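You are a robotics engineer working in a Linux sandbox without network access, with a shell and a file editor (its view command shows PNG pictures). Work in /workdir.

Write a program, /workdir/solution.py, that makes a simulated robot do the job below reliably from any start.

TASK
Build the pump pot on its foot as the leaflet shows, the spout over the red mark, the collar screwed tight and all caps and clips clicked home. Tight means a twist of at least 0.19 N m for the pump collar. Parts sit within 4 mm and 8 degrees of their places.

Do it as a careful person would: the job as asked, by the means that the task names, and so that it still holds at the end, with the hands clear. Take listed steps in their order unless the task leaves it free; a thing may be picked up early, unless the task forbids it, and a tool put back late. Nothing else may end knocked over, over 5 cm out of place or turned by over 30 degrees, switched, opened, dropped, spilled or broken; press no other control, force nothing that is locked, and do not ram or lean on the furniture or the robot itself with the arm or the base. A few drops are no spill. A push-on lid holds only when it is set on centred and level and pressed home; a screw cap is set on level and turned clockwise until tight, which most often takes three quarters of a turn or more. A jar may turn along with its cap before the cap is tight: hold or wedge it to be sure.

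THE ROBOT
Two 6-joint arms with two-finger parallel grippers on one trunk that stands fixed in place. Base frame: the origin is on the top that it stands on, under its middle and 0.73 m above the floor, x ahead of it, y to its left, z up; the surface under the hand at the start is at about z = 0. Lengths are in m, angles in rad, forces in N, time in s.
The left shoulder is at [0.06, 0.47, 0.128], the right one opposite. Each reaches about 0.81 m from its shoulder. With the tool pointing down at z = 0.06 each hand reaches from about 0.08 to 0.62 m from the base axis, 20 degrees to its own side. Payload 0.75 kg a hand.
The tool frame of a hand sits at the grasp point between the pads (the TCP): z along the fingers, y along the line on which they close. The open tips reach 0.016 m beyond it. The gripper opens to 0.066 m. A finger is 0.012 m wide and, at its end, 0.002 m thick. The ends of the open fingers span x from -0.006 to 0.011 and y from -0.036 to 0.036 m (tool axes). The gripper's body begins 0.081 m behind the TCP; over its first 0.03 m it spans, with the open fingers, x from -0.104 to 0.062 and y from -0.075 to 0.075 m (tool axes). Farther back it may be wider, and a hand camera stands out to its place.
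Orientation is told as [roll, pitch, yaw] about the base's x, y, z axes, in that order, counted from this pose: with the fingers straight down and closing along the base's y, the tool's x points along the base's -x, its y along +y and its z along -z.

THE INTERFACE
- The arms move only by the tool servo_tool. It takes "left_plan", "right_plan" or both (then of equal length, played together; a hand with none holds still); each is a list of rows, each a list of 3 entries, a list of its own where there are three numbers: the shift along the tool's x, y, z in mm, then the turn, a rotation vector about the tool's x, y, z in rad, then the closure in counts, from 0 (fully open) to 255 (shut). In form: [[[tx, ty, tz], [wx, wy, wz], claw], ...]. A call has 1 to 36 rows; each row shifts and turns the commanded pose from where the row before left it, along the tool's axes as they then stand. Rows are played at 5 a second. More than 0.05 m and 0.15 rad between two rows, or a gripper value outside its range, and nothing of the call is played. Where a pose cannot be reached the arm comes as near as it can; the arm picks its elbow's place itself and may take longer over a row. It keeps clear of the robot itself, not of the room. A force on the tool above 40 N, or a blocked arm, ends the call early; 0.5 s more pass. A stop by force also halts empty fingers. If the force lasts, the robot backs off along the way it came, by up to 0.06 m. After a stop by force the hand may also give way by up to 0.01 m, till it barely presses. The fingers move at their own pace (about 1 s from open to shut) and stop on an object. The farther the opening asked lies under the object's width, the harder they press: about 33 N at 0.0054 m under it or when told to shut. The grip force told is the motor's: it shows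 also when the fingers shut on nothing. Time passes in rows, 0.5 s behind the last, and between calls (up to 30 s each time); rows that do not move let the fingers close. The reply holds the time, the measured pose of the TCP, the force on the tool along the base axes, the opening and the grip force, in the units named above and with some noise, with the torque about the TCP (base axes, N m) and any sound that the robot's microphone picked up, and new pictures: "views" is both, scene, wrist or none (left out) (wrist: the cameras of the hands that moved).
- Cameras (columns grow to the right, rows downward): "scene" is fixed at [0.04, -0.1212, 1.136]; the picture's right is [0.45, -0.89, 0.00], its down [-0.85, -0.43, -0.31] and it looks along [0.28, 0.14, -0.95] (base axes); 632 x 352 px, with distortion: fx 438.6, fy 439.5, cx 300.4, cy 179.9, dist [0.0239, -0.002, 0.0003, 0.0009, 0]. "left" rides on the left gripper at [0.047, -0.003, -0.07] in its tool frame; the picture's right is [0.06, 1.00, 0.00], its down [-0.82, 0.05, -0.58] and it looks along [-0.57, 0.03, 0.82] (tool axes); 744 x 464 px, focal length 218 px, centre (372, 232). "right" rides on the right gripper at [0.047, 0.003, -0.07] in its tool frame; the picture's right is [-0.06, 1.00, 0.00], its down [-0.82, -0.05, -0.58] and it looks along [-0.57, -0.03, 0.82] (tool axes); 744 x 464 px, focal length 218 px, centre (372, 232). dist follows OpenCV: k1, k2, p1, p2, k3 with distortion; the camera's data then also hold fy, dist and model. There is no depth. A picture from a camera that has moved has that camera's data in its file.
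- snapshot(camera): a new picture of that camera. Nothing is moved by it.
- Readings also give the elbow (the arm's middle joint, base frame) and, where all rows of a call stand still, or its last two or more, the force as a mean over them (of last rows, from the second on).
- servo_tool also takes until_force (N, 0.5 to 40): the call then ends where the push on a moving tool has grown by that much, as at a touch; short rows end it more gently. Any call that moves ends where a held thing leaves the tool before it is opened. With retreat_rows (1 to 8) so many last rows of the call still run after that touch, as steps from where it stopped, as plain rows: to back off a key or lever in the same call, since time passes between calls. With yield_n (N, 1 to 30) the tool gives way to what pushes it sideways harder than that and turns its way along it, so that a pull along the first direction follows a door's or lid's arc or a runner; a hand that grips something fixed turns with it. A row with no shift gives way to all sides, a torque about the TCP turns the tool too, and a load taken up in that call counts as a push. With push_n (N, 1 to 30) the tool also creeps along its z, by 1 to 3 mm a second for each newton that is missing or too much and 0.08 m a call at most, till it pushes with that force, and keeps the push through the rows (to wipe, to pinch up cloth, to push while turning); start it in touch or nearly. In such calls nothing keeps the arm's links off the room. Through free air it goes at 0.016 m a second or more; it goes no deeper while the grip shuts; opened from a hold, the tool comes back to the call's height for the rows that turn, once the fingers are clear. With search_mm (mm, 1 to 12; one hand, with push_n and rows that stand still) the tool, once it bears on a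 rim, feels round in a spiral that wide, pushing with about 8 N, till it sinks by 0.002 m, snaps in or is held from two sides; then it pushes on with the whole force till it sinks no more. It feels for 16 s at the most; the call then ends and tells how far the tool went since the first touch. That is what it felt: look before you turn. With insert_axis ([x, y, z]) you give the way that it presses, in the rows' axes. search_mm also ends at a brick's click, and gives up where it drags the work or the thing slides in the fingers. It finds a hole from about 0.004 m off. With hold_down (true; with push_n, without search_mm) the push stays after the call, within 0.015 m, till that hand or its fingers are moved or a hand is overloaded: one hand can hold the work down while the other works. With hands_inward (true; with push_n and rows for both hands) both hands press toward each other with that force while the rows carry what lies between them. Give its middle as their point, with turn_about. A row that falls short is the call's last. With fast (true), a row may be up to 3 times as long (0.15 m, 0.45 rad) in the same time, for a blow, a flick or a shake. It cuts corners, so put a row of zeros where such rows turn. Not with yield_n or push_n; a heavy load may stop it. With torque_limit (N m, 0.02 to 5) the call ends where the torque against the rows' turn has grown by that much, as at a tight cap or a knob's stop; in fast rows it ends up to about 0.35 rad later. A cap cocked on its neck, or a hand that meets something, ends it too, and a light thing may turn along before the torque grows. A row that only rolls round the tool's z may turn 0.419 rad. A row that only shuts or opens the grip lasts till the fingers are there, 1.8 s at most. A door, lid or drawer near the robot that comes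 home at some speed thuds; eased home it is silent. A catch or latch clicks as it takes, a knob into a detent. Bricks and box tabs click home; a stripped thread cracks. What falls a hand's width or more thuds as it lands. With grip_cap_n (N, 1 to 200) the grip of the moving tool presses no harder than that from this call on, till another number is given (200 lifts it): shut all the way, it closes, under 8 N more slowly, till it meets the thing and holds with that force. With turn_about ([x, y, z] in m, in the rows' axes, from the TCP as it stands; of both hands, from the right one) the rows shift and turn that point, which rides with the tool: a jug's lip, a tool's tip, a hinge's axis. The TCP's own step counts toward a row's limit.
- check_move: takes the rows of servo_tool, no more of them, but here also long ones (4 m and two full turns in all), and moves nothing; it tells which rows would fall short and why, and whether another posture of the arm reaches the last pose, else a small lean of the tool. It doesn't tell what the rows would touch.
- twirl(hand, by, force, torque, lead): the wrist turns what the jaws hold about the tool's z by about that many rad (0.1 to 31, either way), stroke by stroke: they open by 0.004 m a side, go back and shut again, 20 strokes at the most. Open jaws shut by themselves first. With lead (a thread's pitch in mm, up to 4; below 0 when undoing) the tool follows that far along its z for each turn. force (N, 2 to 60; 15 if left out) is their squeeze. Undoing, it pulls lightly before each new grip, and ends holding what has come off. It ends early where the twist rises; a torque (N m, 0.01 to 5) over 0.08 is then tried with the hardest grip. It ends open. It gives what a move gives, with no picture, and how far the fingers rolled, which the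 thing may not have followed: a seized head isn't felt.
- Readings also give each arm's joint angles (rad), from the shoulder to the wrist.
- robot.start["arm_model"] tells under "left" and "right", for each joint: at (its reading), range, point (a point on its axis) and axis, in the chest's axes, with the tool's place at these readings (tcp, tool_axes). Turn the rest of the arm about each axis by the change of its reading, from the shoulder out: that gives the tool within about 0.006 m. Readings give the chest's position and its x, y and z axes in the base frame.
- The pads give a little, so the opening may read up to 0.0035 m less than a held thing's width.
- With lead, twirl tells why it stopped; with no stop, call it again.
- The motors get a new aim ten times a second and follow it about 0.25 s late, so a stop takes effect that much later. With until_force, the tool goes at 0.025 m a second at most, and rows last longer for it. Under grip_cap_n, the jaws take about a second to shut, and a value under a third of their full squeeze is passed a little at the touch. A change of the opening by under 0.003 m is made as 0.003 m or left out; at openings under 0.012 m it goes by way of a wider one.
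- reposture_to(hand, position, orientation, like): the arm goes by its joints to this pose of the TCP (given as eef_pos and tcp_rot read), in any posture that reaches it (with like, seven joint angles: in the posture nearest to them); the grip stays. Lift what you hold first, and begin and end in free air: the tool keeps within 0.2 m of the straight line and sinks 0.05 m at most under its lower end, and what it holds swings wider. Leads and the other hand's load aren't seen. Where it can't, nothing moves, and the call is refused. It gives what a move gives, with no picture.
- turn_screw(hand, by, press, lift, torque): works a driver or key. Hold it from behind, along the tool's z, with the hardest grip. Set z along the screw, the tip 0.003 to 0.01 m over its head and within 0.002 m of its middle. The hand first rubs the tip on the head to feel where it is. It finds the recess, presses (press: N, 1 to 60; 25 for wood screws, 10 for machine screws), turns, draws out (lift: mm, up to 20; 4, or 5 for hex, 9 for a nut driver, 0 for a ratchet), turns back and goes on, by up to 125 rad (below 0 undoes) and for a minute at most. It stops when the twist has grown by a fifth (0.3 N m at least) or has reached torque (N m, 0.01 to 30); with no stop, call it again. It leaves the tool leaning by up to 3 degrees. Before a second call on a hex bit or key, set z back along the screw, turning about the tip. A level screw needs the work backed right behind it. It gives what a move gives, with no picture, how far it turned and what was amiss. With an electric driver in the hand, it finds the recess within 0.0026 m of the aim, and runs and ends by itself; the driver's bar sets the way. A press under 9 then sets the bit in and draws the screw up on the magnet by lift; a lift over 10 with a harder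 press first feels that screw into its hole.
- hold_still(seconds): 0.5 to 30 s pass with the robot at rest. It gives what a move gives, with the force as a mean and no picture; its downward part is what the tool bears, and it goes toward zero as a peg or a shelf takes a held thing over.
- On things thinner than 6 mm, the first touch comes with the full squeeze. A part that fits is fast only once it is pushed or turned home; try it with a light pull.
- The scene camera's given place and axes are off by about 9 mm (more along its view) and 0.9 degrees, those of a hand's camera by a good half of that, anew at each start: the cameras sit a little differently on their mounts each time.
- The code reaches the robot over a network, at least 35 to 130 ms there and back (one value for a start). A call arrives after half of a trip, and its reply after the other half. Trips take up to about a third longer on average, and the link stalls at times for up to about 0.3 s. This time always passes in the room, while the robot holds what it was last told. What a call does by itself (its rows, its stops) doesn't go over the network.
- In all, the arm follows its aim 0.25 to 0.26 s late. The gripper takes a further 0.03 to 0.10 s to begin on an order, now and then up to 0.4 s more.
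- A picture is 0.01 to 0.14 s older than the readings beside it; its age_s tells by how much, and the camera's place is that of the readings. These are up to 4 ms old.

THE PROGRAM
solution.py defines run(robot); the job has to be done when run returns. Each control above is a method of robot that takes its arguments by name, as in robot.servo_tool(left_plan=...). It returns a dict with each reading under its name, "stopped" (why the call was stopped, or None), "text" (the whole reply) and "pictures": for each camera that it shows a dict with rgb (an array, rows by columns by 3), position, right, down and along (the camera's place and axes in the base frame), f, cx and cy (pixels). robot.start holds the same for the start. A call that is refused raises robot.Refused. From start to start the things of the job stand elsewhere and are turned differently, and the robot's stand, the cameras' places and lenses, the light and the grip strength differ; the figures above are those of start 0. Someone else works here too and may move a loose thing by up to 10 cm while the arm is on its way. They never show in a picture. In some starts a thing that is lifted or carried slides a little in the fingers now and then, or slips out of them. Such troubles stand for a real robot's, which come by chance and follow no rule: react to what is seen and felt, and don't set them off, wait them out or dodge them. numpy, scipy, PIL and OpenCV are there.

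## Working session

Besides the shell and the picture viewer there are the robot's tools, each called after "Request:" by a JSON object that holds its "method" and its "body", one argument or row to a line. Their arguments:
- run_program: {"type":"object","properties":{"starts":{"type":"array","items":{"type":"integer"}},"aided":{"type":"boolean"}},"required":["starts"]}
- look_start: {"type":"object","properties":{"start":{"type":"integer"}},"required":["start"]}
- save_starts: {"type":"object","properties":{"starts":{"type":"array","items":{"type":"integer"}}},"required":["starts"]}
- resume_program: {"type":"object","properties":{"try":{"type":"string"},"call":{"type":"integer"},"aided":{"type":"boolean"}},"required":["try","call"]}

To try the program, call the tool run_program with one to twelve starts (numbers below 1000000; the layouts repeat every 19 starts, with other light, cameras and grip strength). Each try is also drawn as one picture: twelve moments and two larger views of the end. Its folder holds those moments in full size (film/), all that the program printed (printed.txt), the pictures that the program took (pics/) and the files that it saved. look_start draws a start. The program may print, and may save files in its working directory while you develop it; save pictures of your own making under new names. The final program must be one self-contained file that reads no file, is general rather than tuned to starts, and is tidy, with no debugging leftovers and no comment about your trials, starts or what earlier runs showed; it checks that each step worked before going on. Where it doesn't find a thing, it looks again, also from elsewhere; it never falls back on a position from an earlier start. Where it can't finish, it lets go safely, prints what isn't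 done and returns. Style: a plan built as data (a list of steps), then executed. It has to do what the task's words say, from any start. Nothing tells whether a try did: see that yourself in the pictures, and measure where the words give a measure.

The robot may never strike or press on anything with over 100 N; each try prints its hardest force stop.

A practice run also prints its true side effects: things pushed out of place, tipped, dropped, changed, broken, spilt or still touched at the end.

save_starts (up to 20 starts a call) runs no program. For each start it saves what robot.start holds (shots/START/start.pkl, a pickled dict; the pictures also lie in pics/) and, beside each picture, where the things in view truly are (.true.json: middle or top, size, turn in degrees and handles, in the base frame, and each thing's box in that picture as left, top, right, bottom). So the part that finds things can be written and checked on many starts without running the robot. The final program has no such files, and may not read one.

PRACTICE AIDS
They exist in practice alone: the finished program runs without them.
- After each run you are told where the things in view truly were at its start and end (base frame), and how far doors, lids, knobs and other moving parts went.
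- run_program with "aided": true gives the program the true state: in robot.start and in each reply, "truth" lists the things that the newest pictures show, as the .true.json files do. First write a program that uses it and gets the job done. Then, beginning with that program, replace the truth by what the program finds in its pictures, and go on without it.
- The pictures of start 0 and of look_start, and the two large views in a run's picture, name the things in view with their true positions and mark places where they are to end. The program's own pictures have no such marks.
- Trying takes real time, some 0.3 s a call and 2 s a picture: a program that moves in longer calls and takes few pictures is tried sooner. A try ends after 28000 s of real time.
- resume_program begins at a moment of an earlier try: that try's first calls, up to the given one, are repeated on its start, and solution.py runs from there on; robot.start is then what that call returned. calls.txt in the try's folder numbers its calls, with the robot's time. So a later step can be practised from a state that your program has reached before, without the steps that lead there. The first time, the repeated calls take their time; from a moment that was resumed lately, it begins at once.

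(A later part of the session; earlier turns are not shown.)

Request:
{"method": "run_program", "body": {
  "starts": [0,1,2,3,4,5,6,7,8,9,14,33],
  "aided": true
}}

```text
start 0: the program ran to its end; ended at 246 s after 158 calls; force stops 0; side effects: none; picture: runs/038_start0/film.png
truly, at the start (base frame, m): turntable foot middle [0.263, 0.023, 0.016], turned -89.0 degrees; ball ring middle [0.125, 0.324, 0.004], turned 134.0 degrees; bottom pan middle [0.254, 0.353, 0.014], turned -90.0 degrees; liner seat middle [0.114, 0.044, 0.012], turned -155.0 degrees; wide glass liner middle [0.387, 0.287, 0.067], turned -78.0 degrees; trim band middle [0.219, 0.516, 0.008], turned -18.0 degrees; neck seal middle [0.149, -0.074, 0.004], turned -174.0 degrees; riser tube middle [0.458, -0.214, 0.015], turned 38.0 degrees; pump bellows middle [0.277, -0.085, 0.014], turned 172.0 degrees; pump spring middle [0.312, -0.395, 0.014], turned -89.0 degrees; push plate middle [0.153, -0.173, 0.014], turned -179.0 degrees; pivot cap middle [0.288, 0.161, 0.008], turned 64.0 degrees; steel jacket middle [0.4, 0.467, 0.054], turned -97.0 degrees; pot shoulder middle [0.255, -0.194, 0.041], turned -88.0 degrees; pouring spout middle [0.269, 0.231, 0.007], turned -138.0 degrees; pump collar middle [0.262, -0.328, 0.011], turned -74.0 degrees
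truly, at the end (base frame, m): turntable foot middle [0.263, 0.023, 0.016], turned -89.0 degrees; ball ring middle [0.125, 0.324, 0.004], turned 134.0 degrees; bottom pan middle [0.254, 0.353, 0.014], turned -90.0 degrees; liner seat middle [0.114, 0.044, 0.012], turned -155.0 degrees; wide glass liner middle [0.387, 0.287, 0.067], turned -78.0 degrees; trim band middle [0.219, 0.516, 0.008], turned -18.0 degrees; neck seal middle [0.387, 0.287, 0.116], turned -98.0 degrees; riser tube middle [0.458, -0.214, 0.015], turned 38.0 degrees; pump bellows middle [0.277, -0.085, 0.014], turned 172.0 degrees; pump spring middle [0.312, -0.395, 0.014], turned -89.0 degrees; push plate middle [0.153, -0.173, 0.014], turned -179.0 degrees; pivot cap middle [0.288, 0.161, 0.008], turned 64.0 degrees; steel jacket middle [0.4, 0.467, 0.054], turned -97.0 degrees; pot shoulder middle [0.255, -0.194, 0.041], turned -88.0 degrees; pouring spout middle [0.269, 0.231, 0.007], turned -138.0 degrees; pump collar middle [0.262, -0.328, 0.011], turned -74.0 degrees
TRIAL trouble 0.001 the neck seal does not sit in its place [0.385, 0.288, 0.131] 23
TRIAL ok 0.001 [0.387, 0.287, 0.116] 0
SPOUT [0.4 0.8 0.1]° [ 0.3  0.3 -0.2]mm tilt 89 90

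start 1: the program ran to its end; ended at 200 s after 123 calls; force stops 0; side effects: none; picture: runs/038_start1/film.png
truly, at the start (base frame, m): turntable foot middle [0.312, 0.067, 0.016], turned -81.0 degrees; ball ring middle [0.159, 0.042, 0.004], turned 76.0 degrees; bottom pan middle [0.146, 0.313, 0.014], turned 157.0 degrees; liner seat middle [0.18, 0.169, 0.012], turned -67.0 degrees; wide glass liner middle [0.363, 0.23, 0.067], turned 179.0 degrees; trim band middle [0.22, 0.516, 0.008], turned 157.0 degrees; neck seal middle [0.166, -0.097, 0.004], turned -69.0 degrees; riser tube middle [0.48, -0.088, 0.017], turned -19.0 degrees; pump bellows middle [0.413, -0.241, 0.014], turned 139.0 degrees; pump spring middle [0.368, -0.056, 0.014], turned 47.0 degrees; push plate middle [0.32, -0.232, 0.014], turned -126.0 degrees; pivot cap middle [0.287, 0.368, 0.008], turned -79.0 degrees; steel jacket middle [0.409, 0.377, 0.054], turned 125.0 degrees; pot shoulder middle [0.229, -0.375, 0.041], turned 137.0 degrees; pouring spout middle [0.07, -0.072, 0.007], turned 136.0 degrees; pump collar middle [0.253, -0.111, 0.011], turned -91.0 degrees
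truly, at the end (base frame, m): turntable foot middle [0.312, 0.067, 0.016], turned -81.0 degrees; ball ring middle [0.159, 0.042, 0.004], turned 76.0 degrees; bottom pan middle [0.146, 0.313, 0.014], turned 157.0 degrees; liner seat middle [0.18, 0.169, 0.012], turned -67.0 degrees; wide glass liner middle [0.363, 0.23, 0.067], turned 179.0 degrees; trim band middle [0.22, 0.516, 0.008], turned 157.0 degrees; neck seal middle [0.363, 0.23, 0.116], turned -29.0 degrees; riser tube middle [0.48, -0.088, 0.017], turned -19.0 degrees; pump bellows middle [0.413, -0.241, 0.014], turned 139.0 degrees; pump spring middle [0.368, -0.056, 0.014], turned 47.0 degrees; push plate middle [0.32, -0.232, 0.014], turned -126.0 degrees; pivot cap middle [0.287, 0.368, 0.008], turned -79.0 degrees; steel jacket middle [0.409, 0.377, 0.054], turned 125.0 degrees; pot shoulder middle [0.229, -0.375, 0.041], turned 137.0 degrees; pouring spout middle [0.07, -0.072, 0.007], turned 136.0 degrees; pump collar middle [0.253, -0.111, 0.011], turned -91.0 degrees
TRIAL ok 0 [0.363, 0.23, 0.116] 0
SPOUT [-0.3  0.1  0.1]° [ 0.1 -0.7  0. ]mm tilt 90 90

start 2: the program ran to its end; ended at 235 s after 155 calls; force stops 0; side effects: none; picture: runs/038_start2/film.png
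truly, at the start (base frame, m): turntable foot middle [0.253, 0.091, 0.016], turned -14.0 degrees; ball ring middle [0.096, 0.085, 0.004], turned -63.0 degrees; bottom pan middle [0.222, 0.259, 0.014], turned -98.0 degrees; liner seat middle [0.032, 0.206, 0.012], turned 31.0 degrees; wide glass liner middle [0.381, 0.257, 0.067], turned -98.0 degrees; trim band middle [0.254, 0.464, 0.008], turned -134.0 degrees; neck seal middle [0.463, -0.248, 0.004], turned -78.0 degrees; riser tube middle [0.177, -0.102, 0.015], turned -110.0 degrees; pump bellows middle [0.302, -0.107, 0.014], turned 80.0 degrees; pump spring middle [0.474, -0.144, 0.014], turned -83.0 degrees; push plate middle [0.25, -0.431, 0.014], turned 167.0 degrees; pivot cap middle [0.342, -0.186, 0.008], turned -104.0 degrees; steel jacket middle [0.457, 0.411, 0.054], turned 66.0 degrees; pot shoulder middle [0.24, -0.255, 0.041], turned 169.0 degrees; pouring spout middle [0.075, -0.252, 0.007], turned -42.0 degrees; pump collar middle [0.372, -0.344, 0.011], turned 158.0 degrees
truly, at the end (base frame, m): turntable foot middle [0.253, 0.091, 0.016], turned -14.0 degrees; ball ring middle [0.096, 0.085, 0.004], turned -63.0 degrees; bottom pan middle [0.222, 0.259, 0.014], turned -98.0 degrees; liner seat middle [0.032, 0.206, 0.012], turned 31.0 degrees; wide glass liner middle [0.381, 0.257, 0.067], turned -98.0 degrees; trim band middle [0.254, 0.464, 0.008], turned -134.0 degrees; neck seal middle [0.381, 0.257, 0.116], turned 91.0 degrees; riser tube middle [0.177, -0.102, 0.015], turned -110.0 degrees; pump bellows middle [0.302, -0.107, 0.014], turned 80.0 degrees; pump spring middle [0.474, -0.144, 0.014], turned -83.0 degrees; push plate middle [0.25, -0.431, 0.014], turned 167.0 degrees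; pivot cap middle [0.342, -0.186, 0.008], turned -104.0 degrees; steel jacket middle [0.457, 0.411, 0.054], turned 66.0 degrees; pot shoulder middle [0.24, -0.255, 0.041], turned 169.0 degrees; pouring spout middle [0.075, -0.252, 0.007], turned -42.0 degrees; pump collar middle [0.372, -0.344, 0.011], turned 158.0 degrees
TRIAL ok 0.001 [0.381, 0.257, 0.116] 0
SPOUT [-1.1  0.7  0.4]° [-0.1  0.5  0.2]mm tilt 90 90

start 3: the program ran to its end; ended at 211 s after 118 calls; force stops 0; side effects: none; picture: runs/038_start3/film.png
truly, at the start (base frame, m): turntable foot middle [0.345, 0.061, 0.016], turned -87.0 degrees; ball ring middle [0.132, -0.036, 0.004], turned -100.0 degrees; bottom pan middle [0.199, 0.188, 0.014], turned -2.0 degrees; liner seat middle [0.215, 0.059, 0.012], turned -136.0 degrees; wide glass liner middle [0.446, 0.241, 0.067], turned 134.0 degrees; trim band middle [0.264, 0.556, 0.008], turned 96.0 degrees; neck seal middle [0.321, -0.063, 0.004], turned 169.0 degrees; riser tube middle [0.462, -0.164, 0.015], turned 148.0 degrees; pump bellows middle [0.403, -0.247, 0.014], turned -74.0 degrees; pump spring middle [0.162, -0.235, 0.014], turned 26.0 degrees; push plate middle [0.24, -0.314, 0.014], turned 94.0 degrees; pivot cap middle [0.299, 0.157, 0.008], turned 128.0 degrees; steel jacket middle [0.436, 0.397, 0.054], turned -110.0 degrees; pot shoulder middle [0.262, -0.201, 0.041], turned -95.0 degrees; pouring spout middle [0.349, -0.326, 0.007], turned -180.0 degrees; pump collar middle [0.542, -0.311, 0.011], turned 34.0 degrees
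truly, at the end (base frame, m): turntable foot middle [0.345, 0.061, 0.016], turned -87.0 degrees; ball ring middle [0.132, -0.036, 0.004], turned -100.0 degrees; bottom pan middle [0.199, 0.188, 0.014], turned -2.0 degrees; liner seat middle [0.215, 0.059, 0.012], turned -136.0 degrees; wide glass liner middle [0.446, 0.241, 0.067], turned 134.0 degrees; trim band middle [0.264, 0.556, 0.008], turned 96.0 degrees; neck seal middle [0.446, 0.24, 0.127], turned -175.0 degrees; riser tube middle [0.462, -0.164, 0.015], turned 148.0 degrees; pump bellows middle [0.403, -0.247, 0.014], turned -74.0 degrees; pump spring middle [0.162, -0.235, 0.014], turned 26.0 degrees; push plate middle [0.24, -0.314, 0.014], turned 94.0 degrees; pivot cap middle [0.299, 0.157, 0.008], turned 128.0 degrees; steel jacket middle [0.436, 0.397, 0.054], turned -110.0 degrees; pot shoulder middle [0.262, -0.201, 0.041], turned -95.0 degrees; pouring spout middle [0.349, -0.326, 0.007], turned -180.0 degrees; pump collar middle [0.542, -0.311, 0.011], turned 34.0 degrees
TRIAL trouble 0 would ease [0.446, 0.24, 0.127] 10
SPOUT [-0.3  0.7 -0.1]° [-0.  -0.8 -0.2]mm tilt 89 90

start 4: the program ran to its end; ended at 234 s after 153 calls; force stops 0; side effects: none; picture: runs/038_start4/film.png
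truly, at the start (base frame, m): turntable foot middle [0.306, 0.064, 0.016], turned -171.0 degrees; ball ring middle [0.27, 0.192, 0.004], turned -87.0 degrees; bottom pan middle [0.096, 0.285, 0.014], turned -43.0 degrees; liner seat middle [0.493, 0.198, 0.012], turned -4.0 degrees; wide glass liner middle [0.469, 0.305, 0.067], turned 161.0 degrees; trim band middle [0.281, 0.494, 0.008], turned -92.0 degrees; neck seal middle [0.525, -0.314, 0.004], turned -39.0 degrees; riser tube middle [0.52, -0.195, 0.015], turned 101.0 degrees; pump bellows middle [0.365, -0.227, 0.014], turned -162.0 degrees; pump spring middle [0.278, -0.293, 0.014], turned -44.0 degrees; push plate middle [0.421, -0.412, 0.014], turned -93.0 degrees; pivot cap middle [0.302, 0.303, 0.008], turned 48.0 degrees; steel jacket middle [0.46, 0.48, 0.054], turned -97.0 degrees; pot shoulder middle [0.301, -0.105, 0.041], turned -94.0 degrees; pouring spout middle [0.36, 0.225, 0.007], turned 112.0 degrees; pump collar middle [0.22, -0.223, 0.011], turned -78.0 degrees
truly, at the end (base frame, m): turntable foot middle [0.306, 0.064, 0.016], turned -171.0 degrees; ball ring middle [0.27, 0.192, 0.004], turned -87.0 degrees; bottom pan middle [0.096, 0.285, 0.014], turned -43.0 degrees; liner seat middle [0.493, 0.198, 0.012], turned -4.0 degrees; wide glass liner middle [0.469, 0.305, 0.067], turned 161.0 degrees; trim band middle [0.281, 0.494, 0.008], turned -92.0 degrees; neck seal middle [0.469, 0.304, 0.116], turned 79.0 degrees; riser tube middle [0.52, -0.195, 0.015], turned 101.0 degrees; pump bellows middle [0.365, -0.227, 0.014], turned -162.0 degrees; pump spring middle [0.278, -0.293, 0.014], turned -44.0 degrees; push plate middle [0.421, -0.412, 0.014], turned -93.0 degrees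; pivot cap middle [0.302, 0.303, 0.008], turned 48.0 degrees; steel jacket middle [0.46, 0.48, 0.054], turned -97.0 degrees; pot shoulder middle [0.301, -0.105, 0.041], turned -94.0 degrees; pouring spout middle [0.36, 0.225, 0.007], turned 112.0 degrees; pump collar middle [0.22, -0.223, 0.011], turned -78.0 degrees
TRIAL ok 0.001 [0.469, 0.304, 0.116] 0
SPOUT [ 0.7 -0.2  0.4]° [-0.4  0.9  0.5]mm tilt 91 90

start 5: the program ran to its end; ended at 185 s after 110 calls; force stops 0; side effects: none; picture: runs/038_start5/film.png
truly, at the start (base frame, m): turntable foot middle [0.309, 0.025, 0.016], turned -92.0 degrees; ball ring middle [0.22, 0.17, 0.004], turned 3.0 degrees; bottom pan middle [0.169, 0.311, 0.014], turned 89.0 degrees; liner seat middle [0.401, 0.351, 0.012], turned -81.0 degrees; wide glass liner middle [0.421, 0.222, 0.067], turned 96.0 degrees; trim band middle [0.234, 0.492, 0.008], turned -71.0 degrees; neck seal middle [0.149, 0.064, 0.004], turned -104.0 degrees; riser tube middle [0.118, -0.217, 0.015], turned 143.0 degrees; pump bellows middle [0.236, -0.371, 0.014], turned 59.0 degrees; pump spring middle [0.319, -0.3, 0.014], turned 126.0 degrees; push plate middle [0.132, -0.088, 0.014], turned -39.0 degrees; pivot cap middle [0.362, -0.088, 0.008], turned -172.0 degrees; steel jacket middle [0.506, 0.464, 0.054], turned 4.0 degrees; pot shoulder middle [0.242, -0.197, 0.041], turned -89.0 degrees; pouring spout middle [0.553, -0.21, 0.007], turned -149.0 degrees; pump collar middle [0.4, -0.472, 0.011], turned -65.0 degrees
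truly, at the end (base frame, m): turntable foot middle [0.309, 0.025, 0.016], turned -92.0 degrees; ball ring middle [0.22, 0.17, 0.004], turned 3.0 degrees; bottom pan middle [0.169, 0.311, 0.014], turned 89.0 degrees; liner seat middle [0.401, 0.351, 0.012], turned -81.0 degrees; wide glass liner middle [0.421, 0.222, 0.067], turned 96.0 degrees; trim band middle [0.234, 0.492, 0.008], turned -71.0 degrees; neck seal middle [0.422, 0.222, 0.116], turned -49.0 degrees; riser tube middle [0.118, -0.217, 0.015], turned 143.0 degrees; pump bellows middle [0.236, -0.371, 0.014], turned 59.0 degrees; pump spring middle [0.319, -0.3, 0.014], turned 126.0 degrees; push plate middle [0.132, -0.088, 0.014], turned -39.0 degrees; pivot cap middle [0.362, -0.088, 0.008], turned -172.0 degrees; steel jacket middle [0.506, 0.464, 0.054], turned 4.0 degrees; pot shoulder middle [0.242, -0.197, 0.041], turned -89.0 degrees; pouring spout middle [0.471, -0.201, 0.007], turned -149.0 degrees; pump collar middle [0.4, -0.472, 0.011], turned -65.0 degrees
TRIAL ok 0 [0.422, 0.222, 0.116] 0
SPOUT [ 0.5 -0.2 -0.1]° [0.5 0.6 1.9]mm tilt 90 90

start 6: the program ran to its end; ended at 184 s after 110 calls; force stops 0; side effects: none; picture: runs/038_start6/film.png
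truly, at the start (base frame, m): turntable foot middle [0.317, 0.06, 0.016], turned -90.0 degrees; ball ring middle [0.137, 0.059, 0.004], turned -48.0 degrees; bottom pan middle [0.293, 0.31, 0.014], turned -90.0 degrees; liner seat middle [0.302, 0.195, 0.012], turned 154.0 degrees; wide glass liner middle [0.456, 0.262, 0.067], turned -13.0 degrees; trim band middle [0.263, 0.457, 0.008], turned 180.0 degrees; neck seal middle [0.32, -0.086, 0.004], turned -144.0 degrees; riser tube middle [0.133, -0.226, 0.015], turned 138.0 degrees; pump bellows middle [0.52, -0.215, 0.014], turned -57.0 degrees; pump spring middle [0.313, -0.276, 0.014], turned 145.0 degrees; push plate middle [0.32, -0.176, 0.014], turned -129.0 degrees; pivot cap middle [0.186, 0.24, 0.008], turned 52.0 degrees; steel jacket middle [0.481, 0.478, 0.054], turned -42.0 degrees; pot shoulder middle [0.449, -0.46, 0.041], turned -140.0 degrees; pouring spout middle [0.217, -0.216, 0.007], turned 78.0 degrees; pump collar middle [0.494, -0.318, 0.011], turned 153.0 degrees
truly, at the end (base frame, m): turntable foot middle [0.317, 0.06, 0.016], turned -90.0 degrees; ball ring middle [0.137, 0.059, 0.004], turned -48.0 degrees; bottom pan middle [0.293, 0.31, 0.014], turned -90.0 degrees; liner seat middle [0.302, 0.195, 0.012], turned 154.0 degrees; wide glass liner middle [0.456, 0.262, 0.067], turned -13.0 degrees; trim band middle [0.263, 0.457, 0.008], turned 180.0 degrees; neck seal middle [0.456, 0.262, 0.116], turned -85.0 degrees; riser tube middle [0.133, -0.226, 0.015], turned 138.0 degrees; pump bellows middle [0.52, -0.215, 0.014], turned -57.0 degrees; pump spring middle [0.313, -0.276, 0.014], turned 145.0 degrees; push plate middle [0.32, -0.176, 0.014], turned -129.0 degrees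; pivot cap middle [0.186, 0.24, 0.008], turned 52.0 degrees; steel jacket middle [0.481, 0.478, 0.054], turned -42.0 degrees; pot shoulder middle [0.449, -0.46, 0.041], turned -140.0 degrees; pouring spout middle [0.217, -0.216, 0.007], turned 78.0 degrees; pump collar middle [0.494, -0.318, 0.011], turned 153.0 degrees
TRIAL ok 0.001 [0.456, 0.262, 0.116] 0
SPOUT [-0.5 -0.1 -0.3]° [ 0.5 -0.4 -0.2]mm tilt 90 90

start 7: the program ran to its end; ended at 223 s after 135 calls; force stops 0; side effects: none; picture: runs/038_start7/film.png
truly, at the start (base frame, m): turntable foot middle [0.344, 0.195, 0.016], turned 76.0 degrees; ball ring middle [0.161, 0.215, 0.004], turned 123.0 degrees; bottom pan middle [0.292, 0.386, 0.014], turned 93.0 degrees; liner seat middle [0.477, 0.298, 0.012], turned -1.0 degrees; wide glass liner middle [0.455, 0.433, 0.067], turned 147.0 degrees; trim band middle [0.139, 0.631, 0.008], turned 74.0 degrees; neck seal middle [0.132, -0.281, 0.004], turned -40.0 degrees; riser tube middle [0.38, -0.143, 0.015], turned -170.0 degrees; pump bellows middle [0.355, -0.21, 0.014], turned 141.0 degrees; pump spring middle [0.482, -0.183, 0.014], turned -43.0 degrees; push plate middle [0.449, -0.062, 0.014], turned -29.0 degrees; pivot cap middle [0.092, 0.181, 0.008], turned -143.0 degrees; steel jacket middle [0.488, 0.577, 0.054], turned -104.0 degrees; pot shoulder middle [0.178, -0.037, 0.041], turned -160.0 degrees; pouring spout middle [0.186, 0.082, 0.007], turned -79.0 degrees; pump collar middle [0.317, -0.337, 0.011], turned 75.0 degrees
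truly, at the end (base frame, m): turntable foot middle [0.344, 0.195, 0.016], turned 76.0 degrees; ball ring middle [0.161, 0.215, 0.004], turned 123.0 degrees; bottom pan middle [0.292, 0.386, 0.014], turned 93.0 degrees; liner seat middle [0.477, 0.298, 0.012], turned -1.0 degrees; wide glass liner middle [0.455, 0.433, 0.067], turned 147.0 degrees; trim band middle [0.139, 0.631, 0.008], turned 74.0 degrees; neck seal middle [0.284, 0.033, 0.004], turned 70.0 degrees; riser tube middle [0.38, -0.143, 0.015], turned -170.0 degrees; pump bellows middle [0.355, -0.21, 0.014], turned 141.0 degrees; pump spring middle [0.482, -0.183, 0.014], turned -43.0 degrees; push plate middle [0.449, -0.062, 0.014], turned -29.0 degrees; pivot cap middle [0.092, 0.181, 0.008], turned -143.0 degrees; steel jacket middle [0.488, 0.577, 0.054], turned -104.0 degrees; pot shoulder middle [0.178, -0.037, 0.041], turned -160.0 degrees; pouring spout middle [0.186, 0.082, 0.007], turned -79.0 degrees; pump collar middle [0.317, -0.337, 0.011], turned 75.0 degrees
TRIAL trouble 0 the left hand is empty [0.284, 0.033, 0.004] 0
SPOUT [-0.2 -0.5  0. ]° [ 0.6  0.2 -0.2]mm tilt 90 90

start 8: the program ran to its end; ended at 149 s after 84 calls; force stops 0; side effects: none; picture: runs/038_start8/film.png
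truly, at the start (base frame, m): turntable foot middle [0.349, -0.029, 0.016], turned -1.0 degrees; ball ring middle [0.204, 0.101, 0.004], turned -93.0 degrees; bottom pan middle [0.221, 0.222, 0.014], turned -98.0 degrees; liner seat middle [0.4, 0.093, 0.012], turned -89.0 degrees; wide glass liner middle [0.439, 0.211, 0.067], turned -81.0 degrees; trim band middle [0.247, 0.42, 0.008], turned -77.0 degrees; neck seal middle [0.128, 0.01, 0.004], turned -81.0 degrees; riser tube middle [0.472, -0.215, 0.014], turned 108.0 degrees; pump bellows middle [0.587, -0.343, 0.014], turned -119.0 degrees; pump spring middle [0.548, -0.482, 0.014], turned 163.0 degrees; push plate middle [0.208, -0.077, 0.014], turned -45.0 degrees; pivot cap middle [0.243, 0.008, 0.008], turned 139.0 degrees; steel jacket middle [0.442, 0.367, 0.054], turned -170.0 degrees; pot shoulder middle [0.126, -0.256, 0.041], turned -3.0 degrees; pouring spout middle [0.261, -0.406, 0.007], turned -144.0 degrees; pump collar middle [0.306, -0.289, 0.011], turned 57.0 degrees
truly, at the end (base frame, m): turntable foot middle [0.349, -0.029, 0.016], turned -1.0 degrees; ball ring middle [0.204, 0.101, 0.004], turned -93.0 degrees; bottom pan middle [0.221, 0.222, 0.014], turned -98.0 degrees; liner seat middle [0.4, 0.093, 0.012], turned -89.0 degrees; wide glass liner middle [0.439, 0.211, 0.067], turned -81.0 degrees; trim band middle [0.247, 0.42, 0.008], turned -77.0 degrees; neck seal middle [0.103, -0.068, 0.004], turned -82.0 degrees; riser tube middle [0.472, -0.215, 0.014], turned 108.0 degrees; pump bellows middle [0.587, -0.343, 0.014], turned -119.0 degrees; pump spring middle [0.548, -0.482, 0.014], turned 163.0 degrees; push plate middle [0.208, -0.077, 0.014], turned -45.0 degrees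; pivot cap middle [0.243, 0.008, 0.008], turned 139.0 degrees; steel jacket middle [0.442, 0.367, 0.054], turned -170.0 degrees; pot shoulder middle [0.126, -0.256, 0.041], turned -3.0 degrees; pouring spout middle [0.261, -0.406, 0.007], turned -144.0 degrees; pump collar middle [0.306, -0.289, 0.011], turned 57.0 degrees
TRIAL trouble 0.001 the neck seal is not where it was [0.103, -0.068, 0.004] 0
SPOUT [-0.   1.1  0.1]° [ 0.4  0.7 -0.2]mm tilt 89 90

start 9: the program ran to its end; ended at 244 s after 160 calls; force stops 0; side effects: none; picture: runs/038_start9/film.png
truly, at the start (base frame, m): turntable foot middle [0.295, 0.113, 0.016], turned -93.0 degrees; ball ring middle [0.222, 0.235, 0.004], turned 62.0 degrees; bottom pan middle [0.243, 0.36, 0.014], turned -90.0 degrees; liner seat middle [0.408, 0.242, 0.012], turned -93.0 degrees; wide glass liner middle [0.388, 0.351, 0.067], turned -81.0 degrees; trim band middle [0.228, 0.528, 0.008], turned -117.0 degrees; neck seal middle [0.128, 0.042, 0.004], turned 121.0 degrees; riser tube middle [0.348, 0.244, 0.014], turned -108.0 degrees; pump bellows middle [0.076, -0.316, 0.014], turned 170.0 degrees; pump spring middle [0.313, -0.324, 0.014], turned 42.0 degrees; push plate middle [0.444, -0.149, 0.014], turned 101.0 degrees; pivot cap middle [0.115, 0.286, 0.008], turned -34.0 degrees; steel jacket middle [0.443, 0.516, 0.054], turned 88.0 degrees; pot shoulder middle [0.254, -0.187, 0.041], turned -105.0 degrees; pouring spout middle [0.097, -0.208, 0.007], turned 77.0 degrees; pump collar middle [0.409, -0.265, 0.011], turned -156.0 degrees
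truly, at the end (base frame, m): turntable foot middle [0.295, 0.113, 0.016], turned -93.0 degrees; ball ring middle [0.222, 0.235, 0.004], turned 62.0 degrees; bottom pan middle [0.243, 0.36, 0.014], turned -90.0 degrees; liner seat middle [0.408, 0.242, 0.012], turned -93.0 degrees; wide glass liner middle [0.387, 0.351, 0.067], turned -81.0 degrees; trim band middle [0.228, 0.528, 0.008], turned -117.0 degrees; neck seal middle [0.388, 0.35, 0.116], turned -179.0 degrees; riser tube middle [0.348, 0.244, 0.014], turned -108.0 degrees; pump bellows middle [0.076, -0.316, 0.014], turned 170.0 degrees; pump spring middle [0.313, -0.324, 0.014], turned 42.0 degrees; push plate middle [0.444, -0.149, 0.014], turned 101.0 degrees; pivot cap middle [0.115, 0.286, 0.008], turned -34.0 degrees; steel jacket middle [0.443, 0.516, 0.054], turned 88.0 degrees; pot shoulder middle [0.254, -0.187, 0.041], turned -105.0 degrees; pouring spout middle [0.097, -0.208, 0.007], turned 77.0 degrees; pump collar middle [0.409, -0.265, 0.011], turned -156.0 degrees
TRIAL trouble 0 the neck seal does not sit in its place [0.389, 0.352, 0.13] 19
TRIAL ok 0 [0.388, 0.35, 0.116] 0
SPOUT [-0.2  0.  -0.4]° [-0.2 -0.1 -0.4]mm tilt 90 90

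start 14: the program ran to its end; ended at 253 s after 156 calls; force stops 0; side effects: none; picture: runs/038_start14/film.png
truly, at the start (base frame, m): turntable foot middle [0.324, 0.069, 0.016], turned -83.0 degrees; ball ring middle [0.095, 0.191, 0.004], turned 130.0 degrees; bottom pan middle [0.286, 0.313, 0.014], turned -90.0 degrees; liner seat middle [0.284, 0.195, 0.012], turned -35.0 degrees; wide glass liner middle [0.47, 0.298, 0.067], turned -85.0 degrees; trim band middle [0.262, 0.502, 0.008], turned -25.0 degrees; neck seal middle [0.134, -0.018, 0.004], turned -55.0 degrees; riser tube middle [0.489, -0.055, 0.014], turned 111.0 degrees; pump bellows middle [0.318, -0.418, 0.014], turned 86.0 degrees; pump spring middle [0.324, -0.362, 0.014], turned -156.0 degrees; push plate middle [0.561, -0.209, 0.014], turned 11.0 degrees; pivot cap middle [0.214, 0.093, 0.008], turned 38.0 degrees; steel jacket middle [0.505, 0.469, 0.054], turned 156.0 degrees; pot shoulder middle [0.136, -0.186, 0.041], turned 1.0 degrees; pouring spout middle [0.418, -0.063, 0.01], turned -87.0 degrees; pump collar middle [0.396, -0.195, 0.011], turned -78.0 degrees
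truly, at the end (base frame, m): turntable foot middle [0.324, 0.069, 0.016], turned -83.0 degrees; ball ring middle [0.095, 0.191, 0.004], turned 130.0 degrees; bottom pan middle [0.286, 0.313, 0.014], turned -90.0 degrees; liner seat middle [0.284, 0.195, 0.012], turned -35.0 degrees; wide glass liner middle [0.47, 0.298, 0.067], turned -85.0 degrees; trim band middle [0.262, 0.502, 0.008], turned -25.0 degrees; neck seal middle [0.47, 0.298, 0.116], turned 6.0 degrees; riser tube middle [0.489, -0.055, 0.014], turned 111.0 degrees; pump bellows middle [0.318, -0.418, 0.014], turned 86.0 degrees; pump spring middle [0.324, -0.362, 0.014], turned -156.0 degrees; push plate middle [0.561, -0.209, 0.014], turned 11.0 degrees; pivot cap middle [0.214, 0.093, 0.008], turned 38.0 degrees; steel jacket middle [0.505, 0.469, 0.054], turned 156.0 degrees; pot shoulder middle [0.136, -0.186, 0.041], turned 1.0 degrees; pouring spout middle [0.418, -0.063, 0.01], turned -87.0 degrees; pump collar middle [0.396, -0.195, 0.011], turned -78.0 degrees
TRIAL trouble 0.001 the neck seal does not sit in its place [0.471, 0.296, 0.131] 23
TRIAL ok 0.001 [0.47, 0.298, 0.116] 0
SPOUT [-0.2  0.4  0.7]° [0.4 0.6 0.1]mm tilt 1 0

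start 33: the program ran to its end; ended at 185 s after 115 calls; force stops 0; side effects: none; picture: runs/038_start33/film.png
truly, at the start (base frame, m): turntable foot middle [0.324, 0.069, 0.016], turned -83.0 degrees; ball ring middle [0.095, 0.191, 0.004], turned 130.0 degrees; bottom pan middle [0.286, 0.313, 0.014], turned -90.0 degrees; liner seat middle [0.284, 0.195, 0.012], turned -35.0 degrees; wide glass liner middle [0.47, 0.298, 0.067], turned -85.0 degrees; trim band middle [0.262, 0.502, 0.008], turned -25.0 degrees; neck seal middle [0.134, -0.018, 0.004], turned -55.0 degrees; riser tube middle [0.489, -0.055, 0.014], turned 111.0 degrees; pump bellows middle [0.318, -0.418, 0.014], turned 86.0 degrees; pump spring middle [0.324, -0.362, 0.014], turned -156.0 degrees; push plate middle [0.561, -0.209, 0.014], turned 11.0 degrees; pivot cap middle [0.214, 0.093, 0.008], turned 38.0 degrees; steel jacket middle [0.505, 0.469, 0.054], turned 156.0 degrees; pot shoulder middle [0.136, -0.186, 0.041], turned 1.0 degrees; pouring spout middle [0.418, -0.063, 0.01], turned -87.0 degrees; pump collar middle [0.396, -0.195, 0.011], turned -78.0 degrees
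truly, at the end (base frame, m): turntable foot middle [0.324, 0.069, 0.016], turned -83.0 degrees; ball ring middle [0.095, 0.191, 0.004], turned 130.0 degrees; bottom pan middle [0.286, 0.313, 0.014], turned -90.0 degrees; liner seat middle [0.284, 0.195, 0.012], turned -35.0 degrees; wide glass liner middle [0.47, 0.298, 0.067], turned -85.0 degrees; trim band middle [0.262, 0.502, 0.008], turned -25.0 degrees; neck seal middle [0.47, 0.298, 0.116], turned 7.0 degrees; riser tube middle [0.489, -0.055, 0.014], turned 111.0 degrees; pump bellows middle [0.318, -0.418, 0.014], turned 86.0 degrees; pump spring middle [0.324, -0.362, 0.014], turned -156.0 degrees; push plate middle [0.561, -0.209, 0.014], turned 11.0 degrees; pivot cap middle [0.214, 0.093, 0.008], turned 38.0 degrees; steel jacket middle [0.505, 0.469, 0.054], turned 156.0 degrees; pot shoulder middle [0.136, -0.186, 0.041], turned 1.0 degrees; pouring spout middle [0.418, -0.063, 0.01], turned -87.0 degrees; pump collar middle [0.396, -0.195, 0.011], turned -78.0 degrees
TRIAL ok 0 [0.47, 0.298, 0.116] 0
SPOUT [0.3 0.6 0.5]° [-0.5  0.6  0.1]mm tilt 1 0
```

```bash
cd /workdir && ls runs | tail -20 && wc -l src/*.py && cat m_seal.py && cat m1.py
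```

```text
037_start2
037_start3
037_start4
037_start5
037_start6
037_start7
037_start8
037_start9
038_start0
038_start1
038_start14
038_start2
038_start3
038_start33
038_start4
038_start5
038_start6
038_start7
038_start8
038_start9
   114 src/dbg.py
   215 src/s1_geom.py
   136 src/s2_parts.py
   196 src/s3_see.py
   224 src/s4_arm.py
   296 src/s5_plan.py
   495 src/s6_survey.py
   554 src/s7_job.py
  2230 total


def run(robot):
    n=int(os.getcwd().split('start')[-1]);hook=(0.001,0)[n%2];LIMIT[0]=400
    SPY[0]=Spy(robot);job=Job(SPY[0]);sc=job.scene
    job.carry_out(PLAN[0]);save(job,0)
    sc.pot=['glass liner']
    step=Step('fit','neck seal','glass liner',0.113,entry=0.0225,let_go=0.0195,rim=0.134,hook=hook);PLAN.insert(1,step)
    log('=====',1,'fit neck seal','hook',hook)
    for k in range(2):
        try:
            job.fit(step);print('TRIAL ok',hook,SPY[0].truth['neck seal']['centre'],SPY[0].truth['neck seal']['tilt']);break
        except Trouble as e:
            print('TRIAL trouble',hook,e,SPY[0].truth['neck seal']['centre'],SPY[0].truth['neck seal']['tilt']);job.recover()
            if sc.doubts&{'neck seal','foot','glass liner'} or 'would' in str(e): break
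    log('=====',2,'spout')
    for a in sc.arms: sc.park(a)
    b=sc.at['spout'];job.eyes.tell_sides('spout');print('SPOUT',dmm(inv(b)@sc.at['spout']),'tilt %.0f'%np.degrees(tilt_of(sc.at['spout'])),SPY[0].truth['spout']['tilt'])
    a=sc.arms[n%2];a.aim=a.aim+[.03,.03,-.03,.03,.03,0];a.adrift=True;sc.go(a,a.home+[.3,0,0,0,0,0]);log('regain',a.adrift,(a.q-a.aim)*1e3);sc.go(a,a.home);log('home',(a.q-a.home)*1e3)
def ease_down(s,step): raise Trouble('would ease')
Job.ease_down=ease_down


def run(robot):
    devrun(robot)
```

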